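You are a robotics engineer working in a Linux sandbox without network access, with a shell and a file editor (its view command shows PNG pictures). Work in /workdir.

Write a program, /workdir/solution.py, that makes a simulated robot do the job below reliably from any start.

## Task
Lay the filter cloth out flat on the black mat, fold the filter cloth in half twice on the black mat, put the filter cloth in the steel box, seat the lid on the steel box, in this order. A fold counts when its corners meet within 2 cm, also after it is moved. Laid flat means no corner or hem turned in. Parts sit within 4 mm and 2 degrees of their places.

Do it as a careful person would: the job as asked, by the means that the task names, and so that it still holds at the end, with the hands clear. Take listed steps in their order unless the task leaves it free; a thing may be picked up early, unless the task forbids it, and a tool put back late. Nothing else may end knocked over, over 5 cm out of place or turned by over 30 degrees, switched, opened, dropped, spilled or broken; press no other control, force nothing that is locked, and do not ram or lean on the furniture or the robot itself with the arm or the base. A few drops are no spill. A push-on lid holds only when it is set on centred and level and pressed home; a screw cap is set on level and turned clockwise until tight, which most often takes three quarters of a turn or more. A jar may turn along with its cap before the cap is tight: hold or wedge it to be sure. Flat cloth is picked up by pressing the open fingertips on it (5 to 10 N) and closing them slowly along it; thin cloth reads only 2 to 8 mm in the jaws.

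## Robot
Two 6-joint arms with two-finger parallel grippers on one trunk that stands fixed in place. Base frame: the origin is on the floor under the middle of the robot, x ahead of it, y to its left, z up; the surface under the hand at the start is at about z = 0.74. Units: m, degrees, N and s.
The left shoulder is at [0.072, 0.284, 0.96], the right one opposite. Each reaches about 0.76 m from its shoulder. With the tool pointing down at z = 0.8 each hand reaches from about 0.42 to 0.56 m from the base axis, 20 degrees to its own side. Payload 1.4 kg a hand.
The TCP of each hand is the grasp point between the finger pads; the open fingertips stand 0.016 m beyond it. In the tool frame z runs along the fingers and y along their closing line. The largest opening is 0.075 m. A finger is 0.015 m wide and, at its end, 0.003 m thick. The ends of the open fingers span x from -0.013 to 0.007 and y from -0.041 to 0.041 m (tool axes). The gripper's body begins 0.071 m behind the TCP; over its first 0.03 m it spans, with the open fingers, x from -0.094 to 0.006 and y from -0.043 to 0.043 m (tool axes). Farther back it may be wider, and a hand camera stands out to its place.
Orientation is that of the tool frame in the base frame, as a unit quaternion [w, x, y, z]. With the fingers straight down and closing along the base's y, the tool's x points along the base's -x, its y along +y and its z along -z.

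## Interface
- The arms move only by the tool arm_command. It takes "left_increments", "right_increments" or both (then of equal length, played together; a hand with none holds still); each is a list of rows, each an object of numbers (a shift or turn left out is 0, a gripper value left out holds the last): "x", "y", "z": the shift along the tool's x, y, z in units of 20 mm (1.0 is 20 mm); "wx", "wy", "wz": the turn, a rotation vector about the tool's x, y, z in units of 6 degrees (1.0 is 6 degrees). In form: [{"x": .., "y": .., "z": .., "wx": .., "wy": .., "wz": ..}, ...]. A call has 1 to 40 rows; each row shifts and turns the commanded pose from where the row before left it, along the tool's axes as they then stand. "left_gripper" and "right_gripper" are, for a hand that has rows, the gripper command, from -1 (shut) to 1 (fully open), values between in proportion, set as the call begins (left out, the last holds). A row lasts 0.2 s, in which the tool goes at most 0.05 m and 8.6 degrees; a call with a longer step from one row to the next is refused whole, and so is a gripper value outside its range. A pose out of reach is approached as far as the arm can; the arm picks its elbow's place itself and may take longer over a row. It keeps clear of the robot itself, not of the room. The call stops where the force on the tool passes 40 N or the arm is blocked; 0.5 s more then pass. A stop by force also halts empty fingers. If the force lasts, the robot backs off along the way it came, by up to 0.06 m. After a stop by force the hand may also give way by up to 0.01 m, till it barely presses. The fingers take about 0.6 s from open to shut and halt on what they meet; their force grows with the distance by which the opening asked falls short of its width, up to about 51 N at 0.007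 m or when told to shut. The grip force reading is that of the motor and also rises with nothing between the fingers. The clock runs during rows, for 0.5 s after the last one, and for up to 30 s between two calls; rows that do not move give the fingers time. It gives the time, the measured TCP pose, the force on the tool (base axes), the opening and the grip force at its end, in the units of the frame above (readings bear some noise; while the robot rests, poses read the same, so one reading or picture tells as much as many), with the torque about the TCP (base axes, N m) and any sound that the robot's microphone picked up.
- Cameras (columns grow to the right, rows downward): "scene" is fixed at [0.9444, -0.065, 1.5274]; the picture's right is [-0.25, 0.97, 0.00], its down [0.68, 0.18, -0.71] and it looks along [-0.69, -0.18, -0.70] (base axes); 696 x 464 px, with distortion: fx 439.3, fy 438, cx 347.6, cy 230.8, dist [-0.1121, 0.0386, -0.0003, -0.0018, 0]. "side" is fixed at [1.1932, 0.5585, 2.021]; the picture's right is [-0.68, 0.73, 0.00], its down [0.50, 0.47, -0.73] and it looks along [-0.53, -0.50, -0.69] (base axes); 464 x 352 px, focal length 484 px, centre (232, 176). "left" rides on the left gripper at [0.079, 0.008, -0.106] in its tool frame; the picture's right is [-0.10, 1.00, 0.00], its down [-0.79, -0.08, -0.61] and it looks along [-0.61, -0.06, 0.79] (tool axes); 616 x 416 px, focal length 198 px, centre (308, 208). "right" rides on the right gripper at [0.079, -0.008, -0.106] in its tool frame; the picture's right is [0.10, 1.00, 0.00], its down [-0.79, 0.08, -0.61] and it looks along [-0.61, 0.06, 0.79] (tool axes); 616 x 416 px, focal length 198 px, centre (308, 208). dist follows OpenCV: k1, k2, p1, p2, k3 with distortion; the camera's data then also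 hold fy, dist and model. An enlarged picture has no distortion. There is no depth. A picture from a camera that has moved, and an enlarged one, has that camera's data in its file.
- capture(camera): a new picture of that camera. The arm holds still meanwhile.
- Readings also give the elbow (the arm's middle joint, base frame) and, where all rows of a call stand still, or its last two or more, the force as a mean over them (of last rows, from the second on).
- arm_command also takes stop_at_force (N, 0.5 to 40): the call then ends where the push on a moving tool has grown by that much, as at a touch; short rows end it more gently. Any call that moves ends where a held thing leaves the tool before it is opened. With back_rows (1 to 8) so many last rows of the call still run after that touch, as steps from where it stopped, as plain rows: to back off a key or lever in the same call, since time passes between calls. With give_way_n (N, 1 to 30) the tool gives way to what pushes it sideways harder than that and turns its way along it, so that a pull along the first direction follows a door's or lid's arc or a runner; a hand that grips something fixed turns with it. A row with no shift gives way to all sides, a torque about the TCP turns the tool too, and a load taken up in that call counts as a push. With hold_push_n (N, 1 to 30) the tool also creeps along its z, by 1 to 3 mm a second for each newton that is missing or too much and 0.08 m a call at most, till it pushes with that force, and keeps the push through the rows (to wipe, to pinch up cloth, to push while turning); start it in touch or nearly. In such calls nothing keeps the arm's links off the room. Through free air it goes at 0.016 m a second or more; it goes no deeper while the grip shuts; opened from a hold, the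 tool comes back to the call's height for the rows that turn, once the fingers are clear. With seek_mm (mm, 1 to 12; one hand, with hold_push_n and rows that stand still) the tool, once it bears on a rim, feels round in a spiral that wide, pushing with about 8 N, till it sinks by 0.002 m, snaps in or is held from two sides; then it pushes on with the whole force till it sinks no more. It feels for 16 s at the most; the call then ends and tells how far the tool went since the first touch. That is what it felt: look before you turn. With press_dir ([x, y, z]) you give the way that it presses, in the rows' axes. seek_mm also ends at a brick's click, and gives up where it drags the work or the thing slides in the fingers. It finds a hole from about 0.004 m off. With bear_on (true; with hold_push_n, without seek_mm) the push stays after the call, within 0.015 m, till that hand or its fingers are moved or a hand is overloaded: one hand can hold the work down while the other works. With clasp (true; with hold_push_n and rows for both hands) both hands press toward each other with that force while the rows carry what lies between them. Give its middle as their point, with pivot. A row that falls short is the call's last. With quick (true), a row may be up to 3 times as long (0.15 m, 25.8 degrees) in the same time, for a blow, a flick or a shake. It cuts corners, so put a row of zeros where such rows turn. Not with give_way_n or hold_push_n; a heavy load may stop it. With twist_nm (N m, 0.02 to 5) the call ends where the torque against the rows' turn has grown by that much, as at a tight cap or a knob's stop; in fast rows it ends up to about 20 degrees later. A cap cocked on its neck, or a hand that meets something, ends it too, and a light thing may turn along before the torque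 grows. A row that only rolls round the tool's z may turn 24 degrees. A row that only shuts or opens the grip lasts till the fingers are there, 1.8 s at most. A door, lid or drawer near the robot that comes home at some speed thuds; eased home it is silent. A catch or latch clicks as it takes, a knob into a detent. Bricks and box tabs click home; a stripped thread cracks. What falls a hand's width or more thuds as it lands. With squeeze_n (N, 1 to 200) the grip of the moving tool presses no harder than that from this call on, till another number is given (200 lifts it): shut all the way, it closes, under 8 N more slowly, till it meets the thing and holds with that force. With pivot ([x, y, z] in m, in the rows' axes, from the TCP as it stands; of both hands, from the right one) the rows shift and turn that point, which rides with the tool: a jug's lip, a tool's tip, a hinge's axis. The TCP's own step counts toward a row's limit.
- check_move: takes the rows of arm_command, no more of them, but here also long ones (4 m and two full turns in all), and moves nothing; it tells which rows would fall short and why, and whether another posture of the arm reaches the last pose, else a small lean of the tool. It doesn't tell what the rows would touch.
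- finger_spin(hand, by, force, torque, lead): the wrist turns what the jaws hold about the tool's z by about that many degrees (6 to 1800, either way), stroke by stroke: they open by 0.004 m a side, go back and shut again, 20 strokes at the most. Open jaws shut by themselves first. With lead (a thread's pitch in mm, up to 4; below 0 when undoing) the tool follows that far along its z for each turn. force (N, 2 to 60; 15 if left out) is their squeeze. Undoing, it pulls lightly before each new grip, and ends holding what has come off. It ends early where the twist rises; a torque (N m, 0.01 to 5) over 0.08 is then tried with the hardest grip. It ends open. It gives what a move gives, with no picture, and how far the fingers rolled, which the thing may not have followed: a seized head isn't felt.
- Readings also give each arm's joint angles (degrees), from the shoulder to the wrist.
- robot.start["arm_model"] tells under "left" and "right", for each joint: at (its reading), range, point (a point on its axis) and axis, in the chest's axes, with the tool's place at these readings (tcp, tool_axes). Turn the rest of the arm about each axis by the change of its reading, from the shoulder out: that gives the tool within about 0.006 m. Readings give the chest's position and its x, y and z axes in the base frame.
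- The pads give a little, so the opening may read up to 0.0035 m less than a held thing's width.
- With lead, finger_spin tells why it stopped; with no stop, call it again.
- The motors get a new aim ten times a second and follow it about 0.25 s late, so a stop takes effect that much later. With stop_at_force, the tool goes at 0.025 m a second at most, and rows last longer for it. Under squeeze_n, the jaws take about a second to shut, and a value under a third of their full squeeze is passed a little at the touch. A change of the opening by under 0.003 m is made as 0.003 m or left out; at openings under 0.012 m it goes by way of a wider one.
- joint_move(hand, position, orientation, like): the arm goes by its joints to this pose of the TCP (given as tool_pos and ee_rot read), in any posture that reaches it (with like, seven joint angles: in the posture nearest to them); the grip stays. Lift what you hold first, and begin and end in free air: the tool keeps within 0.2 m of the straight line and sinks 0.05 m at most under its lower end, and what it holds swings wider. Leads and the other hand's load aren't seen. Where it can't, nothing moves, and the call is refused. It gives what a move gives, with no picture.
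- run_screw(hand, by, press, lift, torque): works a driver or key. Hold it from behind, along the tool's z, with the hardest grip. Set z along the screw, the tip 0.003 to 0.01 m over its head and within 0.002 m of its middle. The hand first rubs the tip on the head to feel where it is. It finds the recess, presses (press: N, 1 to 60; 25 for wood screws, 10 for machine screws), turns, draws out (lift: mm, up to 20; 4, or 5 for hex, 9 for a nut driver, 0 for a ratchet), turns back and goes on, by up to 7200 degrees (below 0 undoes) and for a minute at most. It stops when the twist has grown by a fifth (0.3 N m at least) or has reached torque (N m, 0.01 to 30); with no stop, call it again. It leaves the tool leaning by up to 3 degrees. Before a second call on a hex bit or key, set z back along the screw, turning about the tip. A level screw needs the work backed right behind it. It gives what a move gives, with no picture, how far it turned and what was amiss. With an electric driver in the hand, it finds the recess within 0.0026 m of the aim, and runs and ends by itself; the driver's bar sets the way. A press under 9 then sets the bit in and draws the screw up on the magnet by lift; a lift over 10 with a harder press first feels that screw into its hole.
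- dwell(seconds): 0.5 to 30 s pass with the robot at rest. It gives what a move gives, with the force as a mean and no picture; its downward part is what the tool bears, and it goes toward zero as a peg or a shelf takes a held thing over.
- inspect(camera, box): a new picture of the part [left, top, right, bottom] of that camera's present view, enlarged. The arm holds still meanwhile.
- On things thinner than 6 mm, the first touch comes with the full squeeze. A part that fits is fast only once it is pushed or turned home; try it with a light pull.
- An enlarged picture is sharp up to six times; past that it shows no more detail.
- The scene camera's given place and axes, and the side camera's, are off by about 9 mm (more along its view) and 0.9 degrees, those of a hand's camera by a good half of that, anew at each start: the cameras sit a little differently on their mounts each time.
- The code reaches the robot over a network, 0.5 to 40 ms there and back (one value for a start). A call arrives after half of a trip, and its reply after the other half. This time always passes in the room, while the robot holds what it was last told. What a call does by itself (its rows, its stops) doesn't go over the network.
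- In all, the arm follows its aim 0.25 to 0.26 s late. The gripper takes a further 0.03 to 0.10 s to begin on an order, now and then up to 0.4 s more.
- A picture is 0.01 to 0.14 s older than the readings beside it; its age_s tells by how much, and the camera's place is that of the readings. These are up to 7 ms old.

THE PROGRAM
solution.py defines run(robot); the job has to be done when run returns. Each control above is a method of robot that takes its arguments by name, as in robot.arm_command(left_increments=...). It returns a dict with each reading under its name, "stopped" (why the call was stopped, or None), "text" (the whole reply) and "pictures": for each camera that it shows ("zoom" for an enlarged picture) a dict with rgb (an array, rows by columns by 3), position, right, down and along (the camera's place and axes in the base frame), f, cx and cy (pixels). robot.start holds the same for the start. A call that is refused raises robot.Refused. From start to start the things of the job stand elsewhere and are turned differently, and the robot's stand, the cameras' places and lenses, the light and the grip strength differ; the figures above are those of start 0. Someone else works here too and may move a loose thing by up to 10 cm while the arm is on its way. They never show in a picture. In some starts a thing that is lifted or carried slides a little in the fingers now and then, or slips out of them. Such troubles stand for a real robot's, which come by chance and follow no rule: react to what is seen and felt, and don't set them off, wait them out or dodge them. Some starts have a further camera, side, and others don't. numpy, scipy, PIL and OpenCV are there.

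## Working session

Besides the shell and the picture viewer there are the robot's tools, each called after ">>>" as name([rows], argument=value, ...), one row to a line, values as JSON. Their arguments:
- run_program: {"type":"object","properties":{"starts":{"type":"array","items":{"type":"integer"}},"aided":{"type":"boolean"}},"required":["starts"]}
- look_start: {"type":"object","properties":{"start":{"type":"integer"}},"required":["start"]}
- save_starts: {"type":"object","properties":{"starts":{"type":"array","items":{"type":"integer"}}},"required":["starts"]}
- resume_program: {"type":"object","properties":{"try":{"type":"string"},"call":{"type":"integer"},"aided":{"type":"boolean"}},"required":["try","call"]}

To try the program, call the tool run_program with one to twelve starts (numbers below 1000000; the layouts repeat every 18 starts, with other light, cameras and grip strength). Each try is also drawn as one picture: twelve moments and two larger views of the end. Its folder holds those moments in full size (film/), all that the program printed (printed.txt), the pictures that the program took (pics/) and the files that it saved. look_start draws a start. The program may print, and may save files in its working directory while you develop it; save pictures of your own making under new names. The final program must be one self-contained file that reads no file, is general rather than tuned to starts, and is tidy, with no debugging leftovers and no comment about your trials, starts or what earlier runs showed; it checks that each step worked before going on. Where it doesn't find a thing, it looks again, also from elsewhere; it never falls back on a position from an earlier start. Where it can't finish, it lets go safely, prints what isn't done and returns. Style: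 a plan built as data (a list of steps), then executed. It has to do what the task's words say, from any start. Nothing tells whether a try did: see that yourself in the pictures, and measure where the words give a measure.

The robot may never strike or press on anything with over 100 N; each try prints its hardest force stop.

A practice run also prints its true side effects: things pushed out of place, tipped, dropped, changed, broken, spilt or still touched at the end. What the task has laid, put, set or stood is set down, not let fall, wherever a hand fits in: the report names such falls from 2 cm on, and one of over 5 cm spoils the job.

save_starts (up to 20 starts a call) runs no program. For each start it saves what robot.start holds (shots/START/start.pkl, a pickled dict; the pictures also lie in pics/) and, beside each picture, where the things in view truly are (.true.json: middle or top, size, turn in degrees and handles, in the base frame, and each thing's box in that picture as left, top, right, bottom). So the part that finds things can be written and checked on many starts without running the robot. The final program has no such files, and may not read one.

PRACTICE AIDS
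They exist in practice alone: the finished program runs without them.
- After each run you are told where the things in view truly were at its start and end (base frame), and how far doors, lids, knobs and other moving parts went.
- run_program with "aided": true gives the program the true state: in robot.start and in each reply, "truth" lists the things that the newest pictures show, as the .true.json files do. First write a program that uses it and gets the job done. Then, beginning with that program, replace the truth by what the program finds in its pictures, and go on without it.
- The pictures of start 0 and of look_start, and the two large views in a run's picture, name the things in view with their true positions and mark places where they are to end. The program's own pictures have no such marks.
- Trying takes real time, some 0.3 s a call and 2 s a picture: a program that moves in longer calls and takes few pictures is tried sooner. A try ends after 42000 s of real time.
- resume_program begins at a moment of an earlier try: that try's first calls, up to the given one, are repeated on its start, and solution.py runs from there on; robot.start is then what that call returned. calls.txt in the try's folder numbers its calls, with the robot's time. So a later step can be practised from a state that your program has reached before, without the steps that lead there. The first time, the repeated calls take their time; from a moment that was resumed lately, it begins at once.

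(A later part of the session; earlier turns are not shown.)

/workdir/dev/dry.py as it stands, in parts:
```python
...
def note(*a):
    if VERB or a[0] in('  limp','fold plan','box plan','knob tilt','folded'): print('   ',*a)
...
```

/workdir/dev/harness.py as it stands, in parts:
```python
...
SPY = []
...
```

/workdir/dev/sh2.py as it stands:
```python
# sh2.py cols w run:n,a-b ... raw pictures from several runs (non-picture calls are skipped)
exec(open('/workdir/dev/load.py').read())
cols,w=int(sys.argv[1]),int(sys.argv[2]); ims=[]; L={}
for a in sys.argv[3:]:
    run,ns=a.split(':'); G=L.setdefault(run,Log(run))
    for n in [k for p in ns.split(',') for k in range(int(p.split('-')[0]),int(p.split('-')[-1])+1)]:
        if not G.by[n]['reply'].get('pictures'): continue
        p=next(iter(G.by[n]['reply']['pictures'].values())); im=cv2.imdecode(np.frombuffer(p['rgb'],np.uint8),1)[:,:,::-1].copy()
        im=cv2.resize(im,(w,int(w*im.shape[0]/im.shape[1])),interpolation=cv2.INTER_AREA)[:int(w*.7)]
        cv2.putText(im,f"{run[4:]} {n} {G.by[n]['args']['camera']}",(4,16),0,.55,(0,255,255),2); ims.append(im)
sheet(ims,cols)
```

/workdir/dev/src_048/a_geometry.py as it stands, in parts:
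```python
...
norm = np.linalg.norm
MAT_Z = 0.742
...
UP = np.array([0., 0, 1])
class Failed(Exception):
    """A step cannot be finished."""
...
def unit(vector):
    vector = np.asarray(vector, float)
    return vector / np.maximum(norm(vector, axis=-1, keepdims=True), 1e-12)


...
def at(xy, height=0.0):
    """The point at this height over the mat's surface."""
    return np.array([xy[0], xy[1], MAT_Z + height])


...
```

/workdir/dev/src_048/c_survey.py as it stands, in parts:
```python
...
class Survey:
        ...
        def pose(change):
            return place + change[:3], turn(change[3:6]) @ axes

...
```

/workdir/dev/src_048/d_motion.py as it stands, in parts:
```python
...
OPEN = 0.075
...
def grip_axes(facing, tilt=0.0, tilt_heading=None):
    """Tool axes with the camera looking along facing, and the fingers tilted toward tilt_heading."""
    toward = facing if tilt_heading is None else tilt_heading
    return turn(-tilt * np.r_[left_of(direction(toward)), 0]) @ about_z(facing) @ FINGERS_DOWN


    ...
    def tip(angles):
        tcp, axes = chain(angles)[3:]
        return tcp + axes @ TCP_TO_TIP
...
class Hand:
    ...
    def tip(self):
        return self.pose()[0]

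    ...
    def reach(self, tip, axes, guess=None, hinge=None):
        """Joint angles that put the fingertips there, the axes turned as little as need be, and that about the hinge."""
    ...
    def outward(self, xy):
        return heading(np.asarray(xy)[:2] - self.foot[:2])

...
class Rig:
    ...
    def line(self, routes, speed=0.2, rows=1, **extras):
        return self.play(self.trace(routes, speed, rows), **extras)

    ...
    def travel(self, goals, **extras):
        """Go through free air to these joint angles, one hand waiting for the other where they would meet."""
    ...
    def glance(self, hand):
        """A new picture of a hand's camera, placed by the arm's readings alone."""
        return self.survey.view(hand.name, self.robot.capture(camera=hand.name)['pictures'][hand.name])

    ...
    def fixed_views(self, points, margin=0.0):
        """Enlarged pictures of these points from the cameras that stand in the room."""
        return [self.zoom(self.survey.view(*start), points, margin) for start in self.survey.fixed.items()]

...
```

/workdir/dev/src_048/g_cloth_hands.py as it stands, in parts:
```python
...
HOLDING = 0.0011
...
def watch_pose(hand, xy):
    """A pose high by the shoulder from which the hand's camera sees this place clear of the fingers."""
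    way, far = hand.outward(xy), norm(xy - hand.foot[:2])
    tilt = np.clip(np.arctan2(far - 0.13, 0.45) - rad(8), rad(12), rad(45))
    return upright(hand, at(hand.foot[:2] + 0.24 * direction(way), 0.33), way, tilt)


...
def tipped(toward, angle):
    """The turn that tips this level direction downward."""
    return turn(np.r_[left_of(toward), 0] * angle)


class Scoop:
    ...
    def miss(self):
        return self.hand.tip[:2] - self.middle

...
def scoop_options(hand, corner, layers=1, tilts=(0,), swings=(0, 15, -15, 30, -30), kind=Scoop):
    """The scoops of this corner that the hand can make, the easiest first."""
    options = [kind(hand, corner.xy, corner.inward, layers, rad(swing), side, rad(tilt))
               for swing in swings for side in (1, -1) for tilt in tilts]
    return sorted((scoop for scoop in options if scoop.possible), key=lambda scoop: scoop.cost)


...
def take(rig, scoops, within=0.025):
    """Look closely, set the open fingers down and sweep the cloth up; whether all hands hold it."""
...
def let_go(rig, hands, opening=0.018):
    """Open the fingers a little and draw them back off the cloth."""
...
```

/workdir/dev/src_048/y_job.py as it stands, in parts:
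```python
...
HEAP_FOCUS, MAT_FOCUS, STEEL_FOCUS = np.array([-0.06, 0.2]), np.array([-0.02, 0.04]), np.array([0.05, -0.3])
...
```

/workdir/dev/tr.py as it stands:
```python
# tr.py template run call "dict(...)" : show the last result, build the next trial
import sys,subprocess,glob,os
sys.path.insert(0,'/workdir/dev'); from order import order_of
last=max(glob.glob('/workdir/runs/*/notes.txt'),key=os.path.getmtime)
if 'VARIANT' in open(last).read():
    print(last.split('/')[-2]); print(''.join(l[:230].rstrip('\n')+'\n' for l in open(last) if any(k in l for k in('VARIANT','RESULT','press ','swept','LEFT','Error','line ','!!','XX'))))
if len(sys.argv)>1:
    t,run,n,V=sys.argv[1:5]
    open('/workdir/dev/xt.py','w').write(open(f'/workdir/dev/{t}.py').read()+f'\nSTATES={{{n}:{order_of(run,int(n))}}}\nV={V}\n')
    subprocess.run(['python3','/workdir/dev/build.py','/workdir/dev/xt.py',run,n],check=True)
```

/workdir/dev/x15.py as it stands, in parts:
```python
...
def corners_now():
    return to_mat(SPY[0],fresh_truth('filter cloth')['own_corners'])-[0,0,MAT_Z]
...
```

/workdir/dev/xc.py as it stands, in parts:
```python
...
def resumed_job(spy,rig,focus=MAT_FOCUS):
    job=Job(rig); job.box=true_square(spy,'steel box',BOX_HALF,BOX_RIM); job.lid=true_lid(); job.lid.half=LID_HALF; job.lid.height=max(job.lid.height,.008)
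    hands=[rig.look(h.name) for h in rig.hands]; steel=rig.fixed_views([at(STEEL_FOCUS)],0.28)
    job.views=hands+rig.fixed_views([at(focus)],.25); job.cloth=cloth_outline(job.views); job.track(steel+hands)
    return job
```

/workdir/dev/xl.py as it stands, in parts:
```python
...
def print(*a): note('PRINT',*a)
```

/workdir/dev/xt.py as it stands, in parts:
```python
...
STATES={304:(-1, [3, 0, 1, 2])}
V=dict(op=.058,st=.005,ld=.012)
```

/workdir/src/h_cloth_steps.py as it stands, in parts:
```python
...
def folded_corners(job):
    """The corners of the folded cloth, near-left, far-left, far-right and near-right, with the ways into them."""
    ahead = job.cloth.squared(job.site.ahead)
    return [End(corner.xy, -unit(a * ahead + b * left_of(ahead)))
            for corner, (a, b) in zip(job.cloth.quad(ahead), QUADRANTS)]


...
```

```bash
cd /workdir && cat src/d_motion.py
```

```text
# ---------------------------------------------------------------- motion

JOINT_SIGNS = {'left': np.array([-1, 1, 1, 1, 1, 1]), 'right': np.array([1, 1, 1, 1, -1, -1])}
JOINT_STIFFNESS = np.array([80., 80, 80, 10, 10, 10])
JOINT_EASE = np.array([1, 1, 1, 0.5, 0.3, 0.3])
OPEN = 0.075
ROW_TIME = 0.2
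GRIPPER_BALLS = np.array([[-0.044, 0, -0.12, 0.04], [-0.066, 0, -0.085, 0.045], [-0.022, 0, -0.085, 0.045],
                          [0.04, 0, -0.105, 0.014], [0.085, 0, -0.112, 0.021], [-0.02, 0, -0.045, 0.032],
                          [-0.008, 0, -0.015, 0.02], [-0.003, 0, 0.005, 0.012]])
PLATE = np.array([[-0.09, -0.432, 0.795], [0.161, 0.432, 0.858]])
PLATE_MARGINS = np.array([0.017, 0.015, 0.017, 0.017, 0.034, 0.035, 0.015, 0.016, 0.038, 0.038, 0.048])
ARM_GAP = 0.02
ELBOW_SPARE = rad(37)


def grip_axes(facing, tilt=0.0, tilt_heading=None):
    """Tool axes with the camera looking along facing, and the fingers tilted toward tilt_heading."""
    toward = facing if tilt_heading is None else tilt_heading
    return turn(-tilt * np.r_[left_of(direction(toward)), 0]) @ about_z(facing) @ FINGERS_DOWN


def gap_between(balls, others):
    return (norm(balls[:, None, :3] - others[:, :3], axis=2) - balls[:, 3:] - others[:, 3]).min()


def tip_jacobian(q):
    def tip(angles):
        tcp, axes = chain(angles)[3:]
        return tcp + axes @ TCP_TO_TIP
    return np.array([(tip(q + 1e-4 * e) - tip(q)) / 1e-4 for e in np.eye(6)]).T


class Hand:
    """One arm, addressed by the true pose of the point between its fingertips."""

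    def __init__(self, name, survey, start, obstacles):
        self.name, self.survey, self.obstacles = name, survey, obstacles
        self.read(start)
        self.aim = self.q.copy()
        self.goal = self.q.copy()
        self.load, self.support, self.burden = np.zeros(6), np.zeros(6), 0.0
        self.opening, self.astray = OPEN, False

    def read(self, reply):
        angles = np.array(reply[self.name + '_joint angles'])[[0, 1, 3, 4, 5, 6]]
        self.q = rad(angles - [0, 0, 0, 0, 90, 0]) * JOINT_SIGNS[self.name]
        self.width = reply[self.name + '_grip_width']
        self.force = self.survey.stand()[1] @ reply[self.name + '_wrist_force']

    @property
    def foot(self):
        return self.survey.foot_pose(self.name)[0]

    def pose(self, q=None):
        tcp, axes = self.survey.tool_pose(self.name, self.q if q is None else q)
        return tcp + axes @ TCP_TO_TIP, axes

    @property
    def tip(self):
        return self.pose()[0]

    def joints(self, tip, axes):
        return self.survey.joints_for(self.name, tip - axes @ TCP_TO_TIP, axes)

    def crowding(self, q):
        """How far each part of the hand intrudes on the room kept round the robot, the table and the things on it."""
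        balls = self.balls(q)[-11:]
        shift, swing = self.survey.stand()
        centres = (balls[:, :3] - shift) @ swing
        gaps = [norm(centres - np.clip(centres, *PLATE), axis=1) - balls[:, 3] - PLATE_MARGINS,
                norm(balls[3:, :2] - self.foot[:2], axis=1) - balls[3:, 3] - 0.07,
                balls[:-3, 2] - balls[:-3, 3] - MAT_Z - 0.015]
        gaps += [thing.gaps(balls[:-2]) - 0.013 for thing in self.obstacles.values()]
        return np.maximum(-np.concatenate(gaps), 0)

    def can_take(self, q, intrusion=0.0):
        return joint_room(q) > rad(2) and self.crowding(q).max() <= intrusion

    def reach(self, tip, axes, guess=None, hinge=None):
        """Joint angles that put the fingertips there, the axes turned as little as need be, and that about the hinge."""
        def misfit(q):
            place, actual = self.pose(q)
            error = turn_vector(actual @ axes.T)
            error = error if hinge is None else error - 0.7 * (error @ hinge) * hinge
            return np.r_[(place - tip) / 0.0005, error / rad(10), self.crowding(q) / 0.001]

        low, high = JOINT_LOW + rad(2), JOINT_HIGH - rad(2)
        low[2] = np.interp(tip[2] - MAT_Z, [0.035, 0.08], [low[2], ELBOW_SPARE + rad(2)])  # a stretched arm shakes
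        q = self.joints(tip, axes)
        guess = q if guess is None else guess
        if self.can_take(q) and q[2] > low[2] and abs(q[5] - guess[5]) < np.pi:
            return q
        return least_squares(misfit, np.clip(guess, low + 0.01, high - 0.01), bounds=(low, high), ftol=1e-3,
                             max_nfev=60).x

    def shifted(self, q, tip):
        """Joint angles near these that bring the fingertips to this place nearby."""
        for _ in range(3):
            slopes = self.survey.foot_pose(self.name)[1] @ tip_jacobian(q) * JOINT_EASE
            step = slopes.T @ np.linalg.solve(slopes @ slopes.T + 1e-4 * np.eye(3), tip - self.pose(q)[0])
            q = np.clip(q + JOINT_EASE * step, JOINT_LOW - rad(2), JOINT_HIGH + rad(2))
        return q

    def outward(self, xy):
        return heading(np.asarray(xy)[:2] - self.foot[:2])

    def balls(self, q=None):
        """Balls (x, y, z, radius) that cover the arm; the last eight are the hand."""
        q = (self.q if q is None else q) + self.survey.x[self.survey.part[self.name]][:6]
        elbow, joint, wrist, tcp, axes = chain(q)
        motor = wrist + 0.055 * np.cross(about_z(q[0])[:, 1], unit(joint - wrist))
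        centres = np.vstack([np.linspace(0 * elbow, elbow, 6), np.linspace(elbow, joint, 6), wrist, motor,
                             tcp + GRIPPER_BALLS[:, :3] @ axes.T])
        foot, lean = self.survey.foot_pose(self.name)
        return np.c_[foot + centres @ lean.T, np.r_[np.full(14, 0.042), GRIPPER_BALLS[:, 3]]]

    def fingers(self, q, opening):
        """Balls that cover the fingers at this opening."""
        tip, axes = self.pose(q)
        return np.array([np.r_[tip + axes @ [x, side * (opening / 2 + y), z], radius] for side in (1, -1)
                         for x, y, z, radius in ((0, 0, -0.006, 0.008), (-0.004, 0.002, -0.024, 0.012),
                                                 (-0.01, 0.004, -0.045, 0.018))])

    def bearing(self, force, q=None):
        """The joint offsets with which the fingertips exert this force."""
        return tip_jacobian(self.q if q is None else q).T @ (self.survey.stand()[1].T @ force) / JOINT_STIFFNESS

    def aims_along(self, path, load):
        """Joint aims that make the sticking joints follow the path, bear the hand's burden and end with this load."""
        usual = stiction(self.q)
        lead = np.clip(self.aim - self.q - self.load - self.support, -1.8 * usual, 1.8 * usual)
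        ways = first_ways = np.sign(lead)
        surplus = np.maximum(np.abs(lead) - usual, -rad(0.15)) * (np.abs(lead) > 0.6 * usual) * (not self.load.any())
        driven, last, aims = np.zeros(6, bool), self.q, []
        for k, q in enumerate(path):
            moves, presses = np.abs(q - last) > rad(0.1), np.abs(load) > 0.5 * usual
            ways = np.where(presses, np.sign(load), np.where(moves, np.sign(q - last), ways))
            driven, last = driven | moves | presses, np.where(moves, q, last)
            kept = (ways == first_ways) * (np.abs(q - self.q) < rad(15)) * ~presses
            lead = lead + driven * np.clip(ways * (stiction(q) + kept * surplus) - lead, -rad(1.6), rad(1.6))
            share = min((k + 1) / max(len(path) - 1, 1), 1)
            self.support = self.bearing(self.burden * UP, q) if self.burden else np.zeros(6)
            aims.append(q + lead + self.support + self.load + share * (load - self.load))
        return aims


def row_between(before, after):
    """The row that leads from one set of joint angles to another."""
    (tcp, axes), (next_tcp, next_axes) = chain(before)[3:], chain(after)[3:]
    numbers = np.r_[axes.T @ (next_tcp - tcp) / 0.02, turn_vector(axes.T @ next_axes) / rad(6)]
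    return dict(zip(('x', 'y', 'z', 'wx', 'wy', 'wz'), numbers.tolist()))


def row_length(before, after):
    """That row's share of the longest step allowed."""
    numbers = list(row_between(before, after).values())
    return max(norm(numbers[:3]) * 0.02 / 0.049, norm(numbers[3:]) * 6 / 8.4)


def short_steps(before, after):
    """The way between two sets of joint angles for each hand, cut into steps that a row can make."""
    parts = int(np.ceil(max(row_length(a, b) for a, b in zip(before, after))))
    if parts <= 1:
        return [after]
    stops = np.linspace(before, after, parts + 1)
    return [step for a, b in zip(stops, stops[1:]) for step in short_steps(a, b)]


def paced(path):
    """The path (steps by hands by joints), slowed where it is fast and eased in and out."""
    lengths = np.array([max(max(row_length(a, b) for a, b in zip(before, after)), np.abs(after - before).max() / rad(13))
                        for before, after in zip(path, path[1:])])
    gone = np.cumsum(lengths) - lengths / 2
    allowed = np.minimum(np.sqrt(0.04 + np.minimum(0.5 * gone, 0.22 * (lengths.sum() - gone))), 0.86)
    times = np.r_[0, np.cumsum(np.maximum(lengths / allowed, 1))]
    return interp1d(times, path, axis=0)(np.linspace(0, times[-1], int(np.ceil(times[-1] - 0.01)) + 1))


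class Rig:
    """Both arms and all cameras."""

    def __init__(self, robot, survey):
        self.robot, self.survey, self.obstacles, self.time = robot, survey, {}, 0.0
        self.left, self.right = self.hands = [Hand(name, survey, robot.start, self.obstacles) for name in HANDS]

    def other(self, hand):
        return self.right if hand is self.left else self.left

    def hidden(self, view):
        """Where the robot may stand between the camera and the table."""
        mask = np.uint8(~view.clear_of_gripper())
        shift, swing = self.survey.stand()
        plate = np.array([[x, y, z] for x in np.linspace(*PLATE[:, 0], 3) for y in np.linspace(*PLATE[:, 1], 9)
                          for z in PLATE[:, 2]]) @ swing.T + shift
        plate = plate[(plate - view.place) @ view.axes[:, 2] > 0.05]
        if len(plate):
            cv2.fillConvexPoly(mask, cv2.convexHull(np.int32(view.project(plate))), 1)
        for hand in self.hands:
            for ball in hand.balls()[:0 if hand.name == view.camera else None]:
                depth = (ball[:3] - view.place) @ view.axes[:, 2]
                if depth > 0.1:
                    radius = (ball[3] + 0.022) * view.focal[0] * norm(ball[:3] - view.place) / depth ** 2
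                    cv2.circle(mask, tuple(int(n) for n in view.project(ball[:3])), int(radius), 1, -1)
        return mask > 0

    def read(self, reply):
        for hand in self.hands:
            hand.read(reply)
        self.time = reply['time_s']
        return reply

    def anchor(self, hand):
        """Make the pose where the hand is its commanded pose, which is unknown after a row fell short."""
        q = hand.q.copy()
        tcp, axes = chain(q)[3:]
        angles = np.degrees(q * JOINT_SIGNS[hand.name]) + [0, 0, 0, 0, 90, 0]
        with suppress(self.robot.Refused):
            self.read(self.robot.joint_move(hand=hand.name, position=(self.survey.foot[hand.name] + tcp).tolist(),
                                            orientation=np.roll(Rotation.from_matrix(axes).as_quat(), 1).tolist(),
                                            like=np.insert(angles, 2, 0).tolist()))
            hand.aim, hand.astray = q, False
        note('anchor', hand.name, not hand.astray)

    def command(self, steps, **arguments):
        """One call that leads the hands' aims through these steps; its reply, and the number of rows that ran."""
        for hand, aims in steps.items():
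            arguments[hand.name + '_increments'] = [row_between(a, b) for a, b in zip([hand.aim] + aims, aims)]
        reply = self.read(self.robot.arm_command(**arguments))
        short = dict(re.findall(r'(\w+) hand out of reach.*?row (\d+)', reply['text'])) if len(steps) == 2 else {}
        count = min([len(aims)] + [int(row) for row in short.values()])
        for hand, aims in steps.items():
            hand.aim, hand.astray = aims[count - 1], hand.astray or hand.name in short
            if reply['stopped']:
                hand.aim, hand.goal, hand.astray = hand.q.copy(), hand.q.copy(), False
                hand.load, hand.support = np.zeros(6), np.zeros(6)
            adrift = hand.opening > 0 and np.abs(hand.aim - hand.q - hand.load).max() > rad(4)
            if (hand.astray or adrift) and hand.tip[2] > MAT_Z + 0.025:
                self.anchor(hand)
        return reply, count

    def set_jaws(self, openings):
        for hand, opening in openings.items():
            hand.opening = opening
        return {hand.name + '_gripper': float(2 * opening / OPEN - 1) for hand, opening in openings.items()}

    def play(self, paths, openings=None, loads=None, **options):
        """Run joint paths of equal length; False if the robot stopped short of their end."""
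        hands, aims = list(paths), []
        path = paced(np.stack([[hand.q] + list(paths[hand]) for hand in hands], 1))
        for k, hand in enumerate(hands):
            load = (loads or {}).get(hand, np.zeros(6))
            aims.append(hand.aims_along(list(path[1:, k]) + [path[-1, k]], load))
            hand.goal, hand.load = path[-1, k], load
        steps = [np.array([hand.aim for hand in hands])]
        for step in np.stack(aims, 1):
            steps += short_steps(steps[-1], step)
        steps, jaws, setbacks = steps[1:], self.set_jaws(openings or {}), 0
        while steps:
            chunk = (short_steps(np.array([hand.aim for hand in hands]), steps[0]) + steps[1:])
            reply, count = self.command({hand: [step[k] for step in chunk[:40]] for k, hand in enumerate(hands)},
                                        **jaws, **options)
            setbacks += count < len(chunk[:40])
            if reply['stopped'] or 'meet the other arm' in reply['text'] or setbacks > 3:
                return False
            steps, jaws = chunk[count:], {}
        return True

    def skirt(self, before, after, depth=3):
        """The step from one set of joint angles to the next, with more stops where it would cut close by something."""
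        middle = {hand: (before[hand] + q) / 2 for hand, q in after.items()}
        cutting = [hand for hand, q in middle.items() if hand.crowding(q).max() > 0.007]
        if not cutting or not depth:
            return [after]
        for hand in cutting:
            place = (hand.pose(before[hand])[0] + hand.pose(after[hand])[0]) / 2
            middle[hand] = hand.reach(place, hand.pose(middle[hand])[1], middle[hand])
        if any(hand.crowding(middle[hand]).max() > 0.007 for hand in cutting):
            return [after]
        return self.skirt(before, middle, depth - 1) + self.skirt(middle, after, depth - 1)

    def trace(self, routes, speed, rows=1, arcs=False):
        """Joint paths that lead the fingertips in step through lists of joint angles, straight or round the shoulder."""
        steps = [{hand: hand.q for hand in routes}]
        stops = {hand: [(hand.pose(q)[0], q) for q in [hand.q] + route] for hand, route in routes.items()}
        for k in range(len(next(iter(routes.values())))):
            legs = {hand: stop[k] + stop[k + 1] for hand, stop in stops.items()}
            count = max(max(norm(end - tip) / (speed * ROW_TIME), np.abs(end_q - q).max() / rad(12))
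                        for tip, q, end, end_q in legs.values())
            for share in np.linspace(0, 1, max(int(np.ceil(count)), rows) + 1)[1:]:
                step = {}
                for hand, (tip, q, end, end_q) in legs.items():
                    place = tip + share * (end - tip)
                    if arcs:
                        radii = norm(np.array([tip, end])[:, :2] - hand.foot[:2], axis=1)
                        place[:2] = hand.foot[:2] + np.interp(share, [0, 1], radii) * direction(hand.outward(place))
                    step[hand] = hand.shifted(q + share * (end_q - q), place)
                    if share < 1 and hand.crowding(step[hand]).max() > 0.003:
                        step[hand] = hand.reach(place, hand.pose(step[hand])[1], step[hand])
                steps += self.skirt(steps[-1], step)
        return {hand: [step[hand] for step in steps[1:]] for hand in routes}

    def line(self, routes, speed=0.2, rows=1, **extras):
        return self.play(self.trace(routes, speed, rows), **extras)

    def swing(self, goals, **extras):
        """Go to these joint angles by the shortest way."""
        count = int(max(np.abs(q - hand.q).max() / rad(12) for hand, q in goals.items())) + 2
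        return self.play({hand: np.linspace(hand.q, q, count)[1:] for hand, q in goals.items()}, **extras)

    def travel(self, goals, **extras):
        """Go through free air to these joint angles, one hand waiting for the other where they would meet."""
        paths = self.trace({hand: [q] for hand, q in goals.items()}, 0.25, arcs=True)
        count = len(next(iter(paths.values())))
        balls = [[hand.balls(q) for q in [hand.q] + paths.get(hand, [hand.q] * count)] for hand in self.hands]

        def steps(wait):
            return np.clip(np.arange(count + abs(wait) + 1)[:, None] - np.maximum([wait, -wait], 0), 0, count)

        def gap(wait):
            return min(gap_between(balls[0][i], balls[1][j]) for i, j in steps(wait))

        wait = max((0, -count // 2, count // 2, -count, count), key=lambda wait: min(gap(wait), ARM_GAP))
        went = self.play({hand: [([hand.q] + paths[hand])[k] for k in ks[1:]]
                          for hand, ks in zip(self.hands, steps(wait).T) if hand in goals}, **extras)
        return went or all(norm(hand.tip - hand.pose(q)[0]) < 0.035 for hand, q in goals.items())

    def settle(self, hands, within=0.003, tries=2):
        """Nudge the joints until the fingertips rest where they were last sent."""
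        for _ in range(tries):
            astray = [hand for hand in hands if norm(hand.tip - hand.pose(hand.goal)[0]) > within]
            if astray:
                self.play({hand: [hand.goal] for hand in astray})

    def grip(self, openings, rows=2, **options):
        """Set the fingers' openings while the arms keep their aim."""
        self.command({hand: [hand.aim] * rows for hand in openings}, **self.set_jaws(openings), **options)

    def rest(self, seconds):
        self.read(self.robot.dwell(seconds=seconds))

    def look(self, camera):
        """A new picture; that of a hand camera is fitted to the mat."""
        for pause in (0, 1.0):
            if pause:
                self.rest(pause)
            view = self.survey.view(camera, self.robot.capture(camera=camera)['pictures'][camera])
            view.registered = camera not in HANDS or self.survey.register(view)
            if view.registered:
                break
        view.hidden = self.hidden(view)
        return view

    def glance(self, hand):
        """A new picture of a hand's camera, placed by the arm's readings alone."""
        return self.survey.view(hand.name, self.robot.capture(camera=hand.name)['pictures'][hand.name])

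    def zoom(self, view, points, margin=0.0):
        """An enlarged picture, from where the view was taken, of the part round these points."""
        spots = np.array([point + margin * np.array([x, y, 0]) for point in points for x in (-1, 1) for y in (-1, 1)])
        pixels, size = view.project(spots), np.array(view.rgb.shape[1::-1])
        span = size * np.clip((np.ptp(pixels, axis=0) / size).max(), 1 / 6, 1)
        corner = np.clip((pixels.min(0) + pixels.max(0) - span) / 2, 0, size - span)
        box = [int(n) for n in np.r_[corner, corner + span]]
        close = self.survey.view(view.camera, self.robot.inspect(camera=view.camera, box=box)['pictures']['zoom'])
        close.place, close.axes = view.place, view.axes
        close.hidden = self.hidden(close)
        return close

    def fixed_views(self, points, margin=0.0):
        """Enlarged pictures of these points from the cameras that stand in the room."""
        return [self.zoom(self.survey.view(*start), points, margin) for start in self.survey.fixed.items()]

    def close_views(self, hands, points, margin):
        """Enlarged pictures of these points from the cameras in the room and those of these hands."""
        return self.fixed_views(points, margin) + [self.zoom(self.look(hand.name), points, margin) for hand in hands]
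```

```bash
cd /workdir && ls runs/045_start139/pics | tail -20; cat dev/shp.py; python3 dev/shp.py 3 520 045_start139 319 336
```

```text
351_right.json
351_right.png
358_right.json
358_right.png
362_right.json
362_right.png
365_zoom.json
365_zoom.png
366_zoom.json
366_zoom.png
368_zoom.json
368_zoom.png
369_zoom.json
369_zoom.png
373_right.json
373_right.png
374_zoom.json
374_zoom.png
375_zoom.json
375_zoom.png
# shp.py cols w run first : all pictures of a run from this call on
import sys,subprocess,pickle
D=pickle.load(open(f'/workdir/runs/{sys.argv[3]}/log.pkl','rb')); last=int(sys.argv[5]) if len(sys.argv)>5 else 10**9
ns=[str(e['n']) for e in D['log'] if int(sys.argv[4])<=e['n']<=last and e['reply'].get('pictures')]
subprocess.run(['python3','/workdir/dev/sh2.py',sys.argv[1],sys.argv[2],sys.argv[3]+':'+','.join(ns)])
```

View /workdir/dev/t.png

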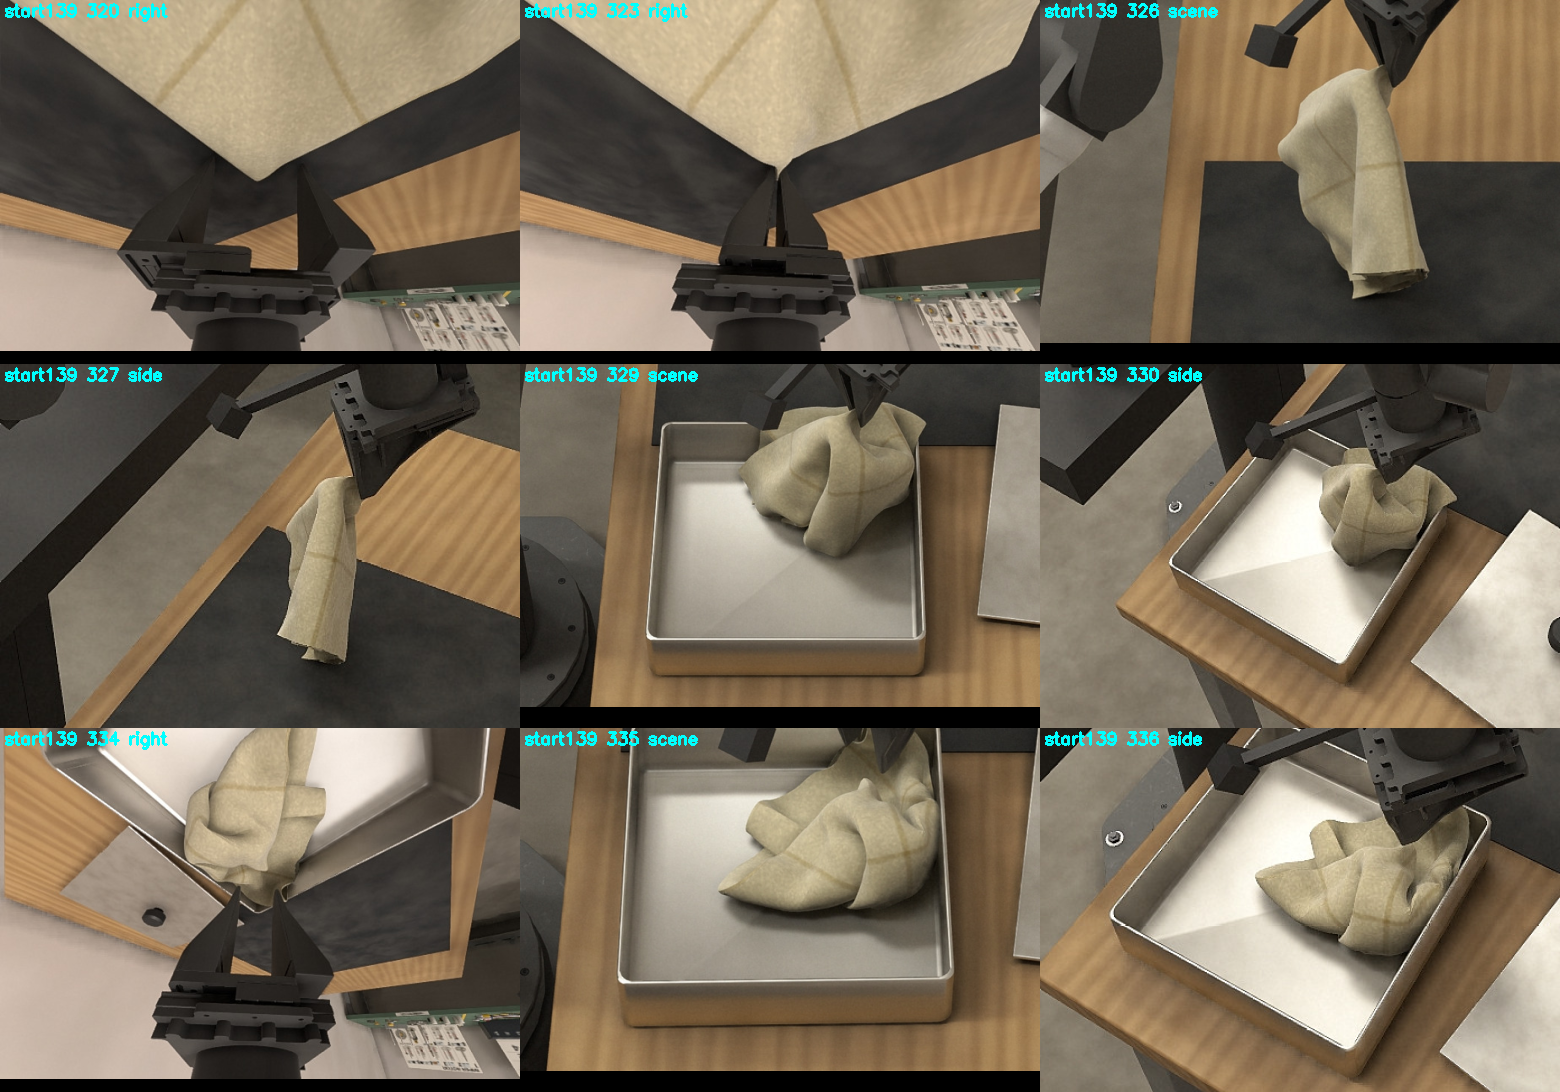

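```bash
cd /workdir && cat > dev/tow.py <<'E'
import numpy as np
from numpy.linalg import norm
rad=np.radians
def direction(a): return np.array([np.cos(a),np.sin(a)])
def heading(v): return np.arctan2(v[1],v[0])
def wrap(a): return (a+np.pi)%(2*np.pi)-np.pi
def left_of(v): return np.array([-v[1],v[0]])
def towing(xy,lie,middle,way,end=.095,L=.15,lim=65,look=.06,over=.5):
    out=[]
    while (along:=(xy-middle)@way)<end and len(out)<200:
        tail=(xy-L*direction(lie)-middle)@left_of(way)
        aside=-over*tail*np.clip((end-along-look)/.1,0,1)
        target=middle+min(along+look,end+.01)*way+aside*left_of(way)
        steer=np.clip(wrap(heading(target-xy)-lie),-rad(lim),rad(lim))
        xy,lie=xy+.01*direction(lie+steer),lie+np.sin(steer)*.01/L
        out.append((*xy,np.degrees(lie),np.degrees(steer)))
    return np.array(out)
if __name__=='__main__':
  for K,l in(((-.01,.1),45),((-.01,-.01),-45),((-.06,.1),45),((-.06,-.01),-45)):
    for over in(0,.3,.6):
        P=towing(np.array(K),rad(l),np.array([-.1,-.317]),direction(rad(-135)),over=over)
        print(K,over,len(P),'maxx %.3f'%P[:,0].max(),'end',P[-1].round(3))
        if over==.3: print(P[::6].round(3).tolist())
E
python3 dev/tow.py; grep -n "JOINT_LOW\b.*=\|JOINT_HIGH\b.*=\|BOX_HALF.*=\|BOX_RIM.*=" src/*.py | head; sed -n 1,200p dev/build.py | head -60
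```

```text
(-0.01, 0.1) 0 65 maxx 0.104 end [  -0.172   -0.389 -127.323   -8.329]
(-0.01, 0.1) 0.3 67 maxx 0.116 end [  -0.173   -0.39  -131.946   -8.026]
[[-0.001, 0.097, 41.538, -65.0], [0.05, 0.065, 20.767, -65.0], [0.086, 0.017, -0.004, -65.0], [0.108, -0.038, -19.777, -55.765], [0.116, -0.098, -38.536, -56.413], [0.097, -0.154, -58.688, -64.544], [0.059, -0.2, -78.998, -59.1], [0.014, -0.24, -96.956, -46.117], [-0.033, -0.277, -111.08, -32.612], [-0.08, -0.314, -121.373, -23.017], [-0.127, -0.351, -128.116, -13.16], [-0.173, -0.39, -131.946, -8.026]]
(-0.01, 0.1) 0.6 69 maxx 0.136 end [  -0.167   -0.386 -134.326   -5.91 ]
(-0.01, -0.01) 0 45 maxx 0.018 end [  -0.171   -0.388 -123.154  -12.246]
(-0.01, -0.01) 0.3 49 maxx 0.046 end [  -0.173   -0.39  -129.731  -12.242]
[[-0.005, -0.019, -45.91, -13.789], [0.023, -0.071, -51.33, -14.119], [0.043, -0.128, -57.985, -19.988], [0.042, -0.187, -68.988, -36.627], [0.012, -0.239, -85.093, -47.366], [-0.031, -0.28, -101.032, -40.416], [-0.078, -0.317, -114.311, -32.015], [-0.126, -0.353, -123.942, -19.79], [-0.173, -0.39, -129.731, -12.242]]
(-0.01, -0.01) 0.6 52 maxx 0.068 end [  -0.174   -0.391 -133.229  -10.766]
(-0.06, 0.1) 0 62 maxx 0.059 end [  -0.169   -0.386 -123.579  -12.077]
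(-0.06, 0.1) 0.3 66 maxx 0.085 end [  -0.172   -0.389 -130.517  -10.791]
[[-0.051, 0.097, 41.538, -65.0], [-0.0, 0.065, 20.767, -65.0], [0.036, 0.017, 0.042, -63.415], [0.063, -0.036, -18.681, -49.859], [0.082, -0.093, -35.223, -45.187], [0.081, -0.152, -52.557, -53.849], [0.051, -0.204, -72.117, -59.526], [0.009, -0.247, -90.844, -50.392], [-0.037, -0.285, -106.372, -37.239], [-0.085, -0.321, -118.383, -27.479], [-0.133, -0.357, -126.406, -15.569]]
(-0.06, 0.1) 0.6 69 maxx 0.107 end [  -0.172   -0.389 -133.84    -8.473]
(-0.06, -0.01) 0 44 maxx -0.016 end [  -0.171   -0.388 -119.067  -16.013]
(-0.06, -0.01) 0.3 48 maxx 0.016 end [  -0.171   -0.388 -126.389  -17.535]
[[-0.055, -0.018, -45.773, -11.672], [-0.023, -0.07, -50.213, -11.163], [0.002, -0.124, -55.15, -13.983], [0.016, -0.182, -62.623, -24.211], [0.003, -0.24, -75.79, -42.897], [-0.035, -0.287, -92.27, -45.286], [-0.082, -0.324, -107.821, -39.739], [-0.131, -0.358, -119.81, -25.193]]
(-0.06, -0.01) 0.6 51 maxx 0.039 end [  -0.169   -0.388 -130.575  -16.92 ]
src/a_geometry.py:110:JOINT_LOW = rad([-140, -80, 26, -84, -80, -113])
src/a_geometry.py:111:JOINT_HIGH = rad([140, 112, 168, 84, 80, 113])
src/f_steel_vision.py:5:BOX_HALF, BOX_RIM = 0.1015, 0.048
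# build.py exp.py [run_dir call]...  -> dev solution ; build.py final -> final solution
import sys,glob,pickle,base64,zlib
src=''.join(open(f).read() for f in sorted(glob.glob('/workdir/src/[a-y]_*.py')))
if sys.argv[1]=='final':
    out=''.join(l for l in (src+open('/workdir/src/z_run.py').read()).splitlines(True) if not l.lstrip().startswith(('note(','stage(','stage_')))
else:
    res=None
    if len(sys.argv)>2:
        R=[]
        for run,n in zip(sys.argv[2::2],map(int,sys.argv[3::2])):
            D=pickle.load(open(f'/workdir/runs/{run}/log.pkl','rb'))
            st={k:v for k,v in D['start'].items() if k not in('pictures','text')}; T={t['name']:t for t in st.get('truth') or []}
            for e in D['log']:
                if e['n']<=n: st.update({k:v for k,v in e['reply'].items() if k not in('pictures','text')}); T.update({t['name']:t for t in e['reply'].get('truth') or []})
            st['truth']=list(T.values())
            if 'mat' not in st: st['mat']=next((t for t in D['start'].get('truth',[]) if t['name']=='black mat'),None)
            R.append((n,D['states'][n],st))
        res=base64.b64encode(zlib.compress(pickle.dumps(R))).decode()
    out=src+open('/workdir/dev/harness.py').read()+f'RESUME={res!r}\n'+open('/workdir/dev/xl.py').read()+open('/workdir/dev/xc.py').read()+open('/workdir/dev/xs.py').read()+open(sys.argv[1]).read()
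compile(out,'s','exec');open('/workdir/solution.py','w').write(out)
```

```bash
cd /workdir && cp dev/src_048/i_box.py src/i_box.py && cat > dev/x34.py <<'E'
def stage_fold(tag,scoops): pass
def stage_scoop(tag,scoops):
    if tag in('shut',): SPY[0].rig.glance(scoops[0].hand)
def spread_now(tag,u):
    P=corners_now()[ORDER]; Q=P-P.mean(0); u=np.r_[u,0]; v=np.cross(UP,u)
    note('RESULT',tag,'out',Q@u,'lat',Q@v,'z',P[:,2],f'D {max(norm(a-b) for a in P for b in P)*1e3:.0f} xy {max(norm((a-b)[:2]) for a in P for b in P)*1e3:.0f}','at',P.mean(0)-SPY[0].rig.right.tip+[0,0,MAT_Z],f'lie {np.degrees(heading(SPY[0].rig.right.tip[:2]-P.mean(0)[:2])):.0f}')
class Straddle(Pinch):
    aims,press=2,4.
    def place(self):
        super().place(); self.lead,self.opening=0.,OPEN
    def amiss(self,rig): return norm(self.miss())>.005
def towing(xy,lie,middle,way,end,L=.15,lim=65,look=.06,over=.5):
    out=[]
    while (along:=(xy-middle)@way)<end and len(out)<200:
        tail=(xy-L*direction(lie)-middle)@left_of(way)
        aside=-over*tail*np.clip((end-along-look)/.1,0,1)
        target=middle+min(along+look,end+.01)*way+aside*left_of(way)
        steer=np.clip(wrap(heading(target-xy)-lie),-rad(lim),rad(lim))
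        xy,lie=xy+.005*direction(lie+steer),lie+np.sin(steer)*.005/L
        out.append((xy,lie,steer))
    return out[::-10][::-1]
def box_cloth(job):
    rig, box, hand = job.rig, job.box, job.rig.right
    corner = folded_corners(job)[2 if job.hem_side > 0 else 1]
    Straddle.inset=V.get('inset',.02)
    scoop = next(s for s in scoop_options(hand, corner, 4, (0,), (0,), Straddle) if direction(s.facing)@corner.inward<0)
    if not take(rig, [scoop], 0.02): raise Failed('the folded cloth cannot be taken')
    way=direction(box.yaw+np.pi/4+np.pi/2*np.round(wrap(heading(job.site.ahead)-.75*np.pi-box.yaw-np.pi/4)/(np.pi/2)))
    route=[hand.q]; lies=[]
    for xy,lie,steer in towing(scoop.pinch,heading(-scoop.bisector),box.middle,way,V.get('end',.09),over=V.get('over',.4),lim=V.get('lim',65)):
        along=(xy-box.middle)@way
        height=np.interp(along,*V.get('prof',([-.3,-.2,-.1,0,.09],[.035,.075,.075,.05,.012])))
        facing=lie+V.get('lead',.3)*steer
        out=hand.outward(xy); facing=out+np.clip(wrap(facing-out),-rad(108),rad(108))
        route.append(hand.reach(at(xy,height),tipped(direction(lie),-rad(V.get('lean',0)))@grip_axes(facing),route[-1])); lies.append(lie)
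        note('  stop',xy,f'along {along*1e3:.0f} h {height*1e3:.0f} lie {np.degrees(lie):.0f} roll {np.degrees(route[-1][5]):.0f} tilt {np.degrees(np.arccos(-hand.pose(route[-1])[1][2,2])):.0f}')
    route=route[1:]
    for part in (slice(0,-6), slice(-6,-3), slice(-3,-1), slice(-1,None)):
        if not rig.line({hand: route[part]}, speed=V.get('speed',.12)) or hand.width < HOLDING:
            note('RESULT lost',hand.width)
        lie=lies[part][-1]
        rig.fixed_views([at(hand.tip[:2]-.11*direction(lie),.03)],.16); spread_now(f'part{part.stop} w{hand.width*1e4:.0f} plan {np.degrees(lie):.0f}',-direction(lie))
    let_go(rig, [hand], 0.022)
    rig.travel({hand:watch_pose(hand,STEEL_FOCUS)})
    rig.glance(hand); spread_now('BOX',-way); rig.fixed_views([at(job.box.middle)],.12)
ORDER=None
def experiment(spy,rig,resumed):
    global ORDER
    hem,ORDER=STATES[spy.n]
    job=resumed_job(spy,rig); job.hem_side=hem
    note('VARIANT',V); spread_now('F2',unit(np.array([-1.,hem])))
    try: box_cloth(job)
    except Failed as e: return note('RESULT',e)
E
python3 dev/tr.py x34 039_start139 304 "dict()" | tail -3
```

```text
[330 372s] RESULT part5 w34 out [-37, -11, 24, 24] lat [-23, -23, 19, 27] z [9, 1, 15, 14] D 79 xy 79 at [-46, 86, -77]
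[335 380s] RESULT BOX out [-19, 7, 4, 8] lat [-26, -17, 16, 27] z [3, 3, 10, 5] D 59 xy 59 at [12, 44, -324]
```

>>> resume_program(try="039_start139", call=304, aided=true)

```text
start 139: the program ran to its end; ended at 386 s after 34 calls; force stops 0; side effects: none; picture: runs/052_start139/film.png
truly, at the start (base frame, m): filter cloth middle [0.429, 0.252, 0.758], its own corners [[0.464, 0.34, 0.743], [0.502, 0.197, 0.741], [0.467, 0.133, 0.743], [0.354, 0.272, 0.741]], 25% lying open; black mat top [0.48, -0.02, 0.742], turned -90.0 degrees; cloth box top [0.38, -0.337, 0.744], turned -90.0 degrees; steel lid middle [0.643, -0.302, 0.758], turned -8.0 degrees; steel box middle [0.38, -0.337, 0.765], turned -90.0 degrees
truly, at the end (base frame, m): filter cloth middle [0.381, -0.324, 0.748], its own corners [[0.454, -0.239, 0.752], [0.445, -0.259, 0.75], [0.449, -0.251, 0.755], [0.453, -0.239, 0.745]], 26% lying open; black mat top [0.48, -0.02, 0.742], turned -90.0 degrees; cloth box top [0.38, -0.337, 0.744], turned -90.0 degrees; steel lid middle [0.643, -0.302, 0.758], turned -8.0 degrees; steel box middle [0.38, -0.337, 0.765], turned -90.0 degrees
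```

```bash
cd /workdir; python3 dev/tr.py; grep stop runs/052*/notes.txt; python3 dev/shp.py 4 400 052_start139 320
```

```text
052_start139
[311 0s] VARIANT {}
[311 0s] RESULT F2 out [2, 8, -8, -2] lat [1, 4, -1, -4] z [1, 6, 8, 11] D 17 xy 17 at [35, 91, -322] lie -111
[316 355s] press r [-29. 115.] in -48 face 42 tilt 12 z-1 off 5,0 F11 step 0.0 |
[318 363s]   swept w30 lag 1 z-0.9
[323 371s] RESULT part-6 w27 plan -68 out [5, 7, -10, -2] lat [3, 4, -3, -4] z [1, 6, 6, 10] D 18 xy 18 at [-59, 161, -65] lie -70
[326 374s] RESULT part-3 w27 plan -111 out [6, 6, -11, -1] lat [4, 3, -3, -5] z [1, 6, 6, 10] D 19 xy 18 at [77, 171, -53] lie -114
[329 376s] RESULT part-1 w27 plan -127 out [9, 1, -1, -8] lat [5, -2, 2, -5] z [46, 48, 34, 45] D 20 xy 20 at [102, 126, 16] lie -129
[332 378s] RESULT partNone w27 plan -131 out [8, 8, -13, -3] lat [3, 3, -4, -2] z [3, 10, 8, 13] D 22 xy 22 at [140, 156, -1] lie -132
[336 386s] RESULT BOX out [8, 8, -12, -4] lat [4, 3, -5, -2] z [3, 10, 8, 13] D 22 xy 22 at [149, 63, -319] lie -157

[320 364s]   stop [-44, 96] along -332 h 35 lie 40 roll -21 tilt 9
[320 364s]   stop [-2, 69] along -343 h 35 lie 23 roll -33 tilt 11
[320 364s]   stop [30, 31] along -339 h 35 lie 6 roll -44 tilt 10
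[320 364s]   stop [55, -12] along -326 h 35 lie -10 roll -51 tilt 9
[320 364s]   stop [77, -57] along -309 h 35 lie -24 roll -57 tilt 8
[320 364s]   stop [91, -105] along -286 h 41 lie -37 roll -64 tilt 6
[320 364s]   stop [90, -154] along -250 h 55 lie -52 roll -75 tilt 2
[320 364s]   stop [68, -199] along -202 h 74 lie -68 roll -88 tilt 0
[320 364s]   stop [33, -235] along -152 h 75 lie -84 roll -98 tilt 0
[320 364s]   stop [-5, -267] along -103 h 75 lie -98 roll -100 tilt 0
[320 364s]   stop [-45, -297] along -53 h 63 lie -111 roll -99 tilt 0
[320 364s]   stop [-87, -325] along -4 h 51 lie -120 roll -98 tilt 0
[320 364s]   stop [-127, -355] along 45 h 31 lie -127 roll -98 tilt 0
[320 364s]   stop [-166, -386] along 95 h 12 lie -131 roll -106 tilt 13
```

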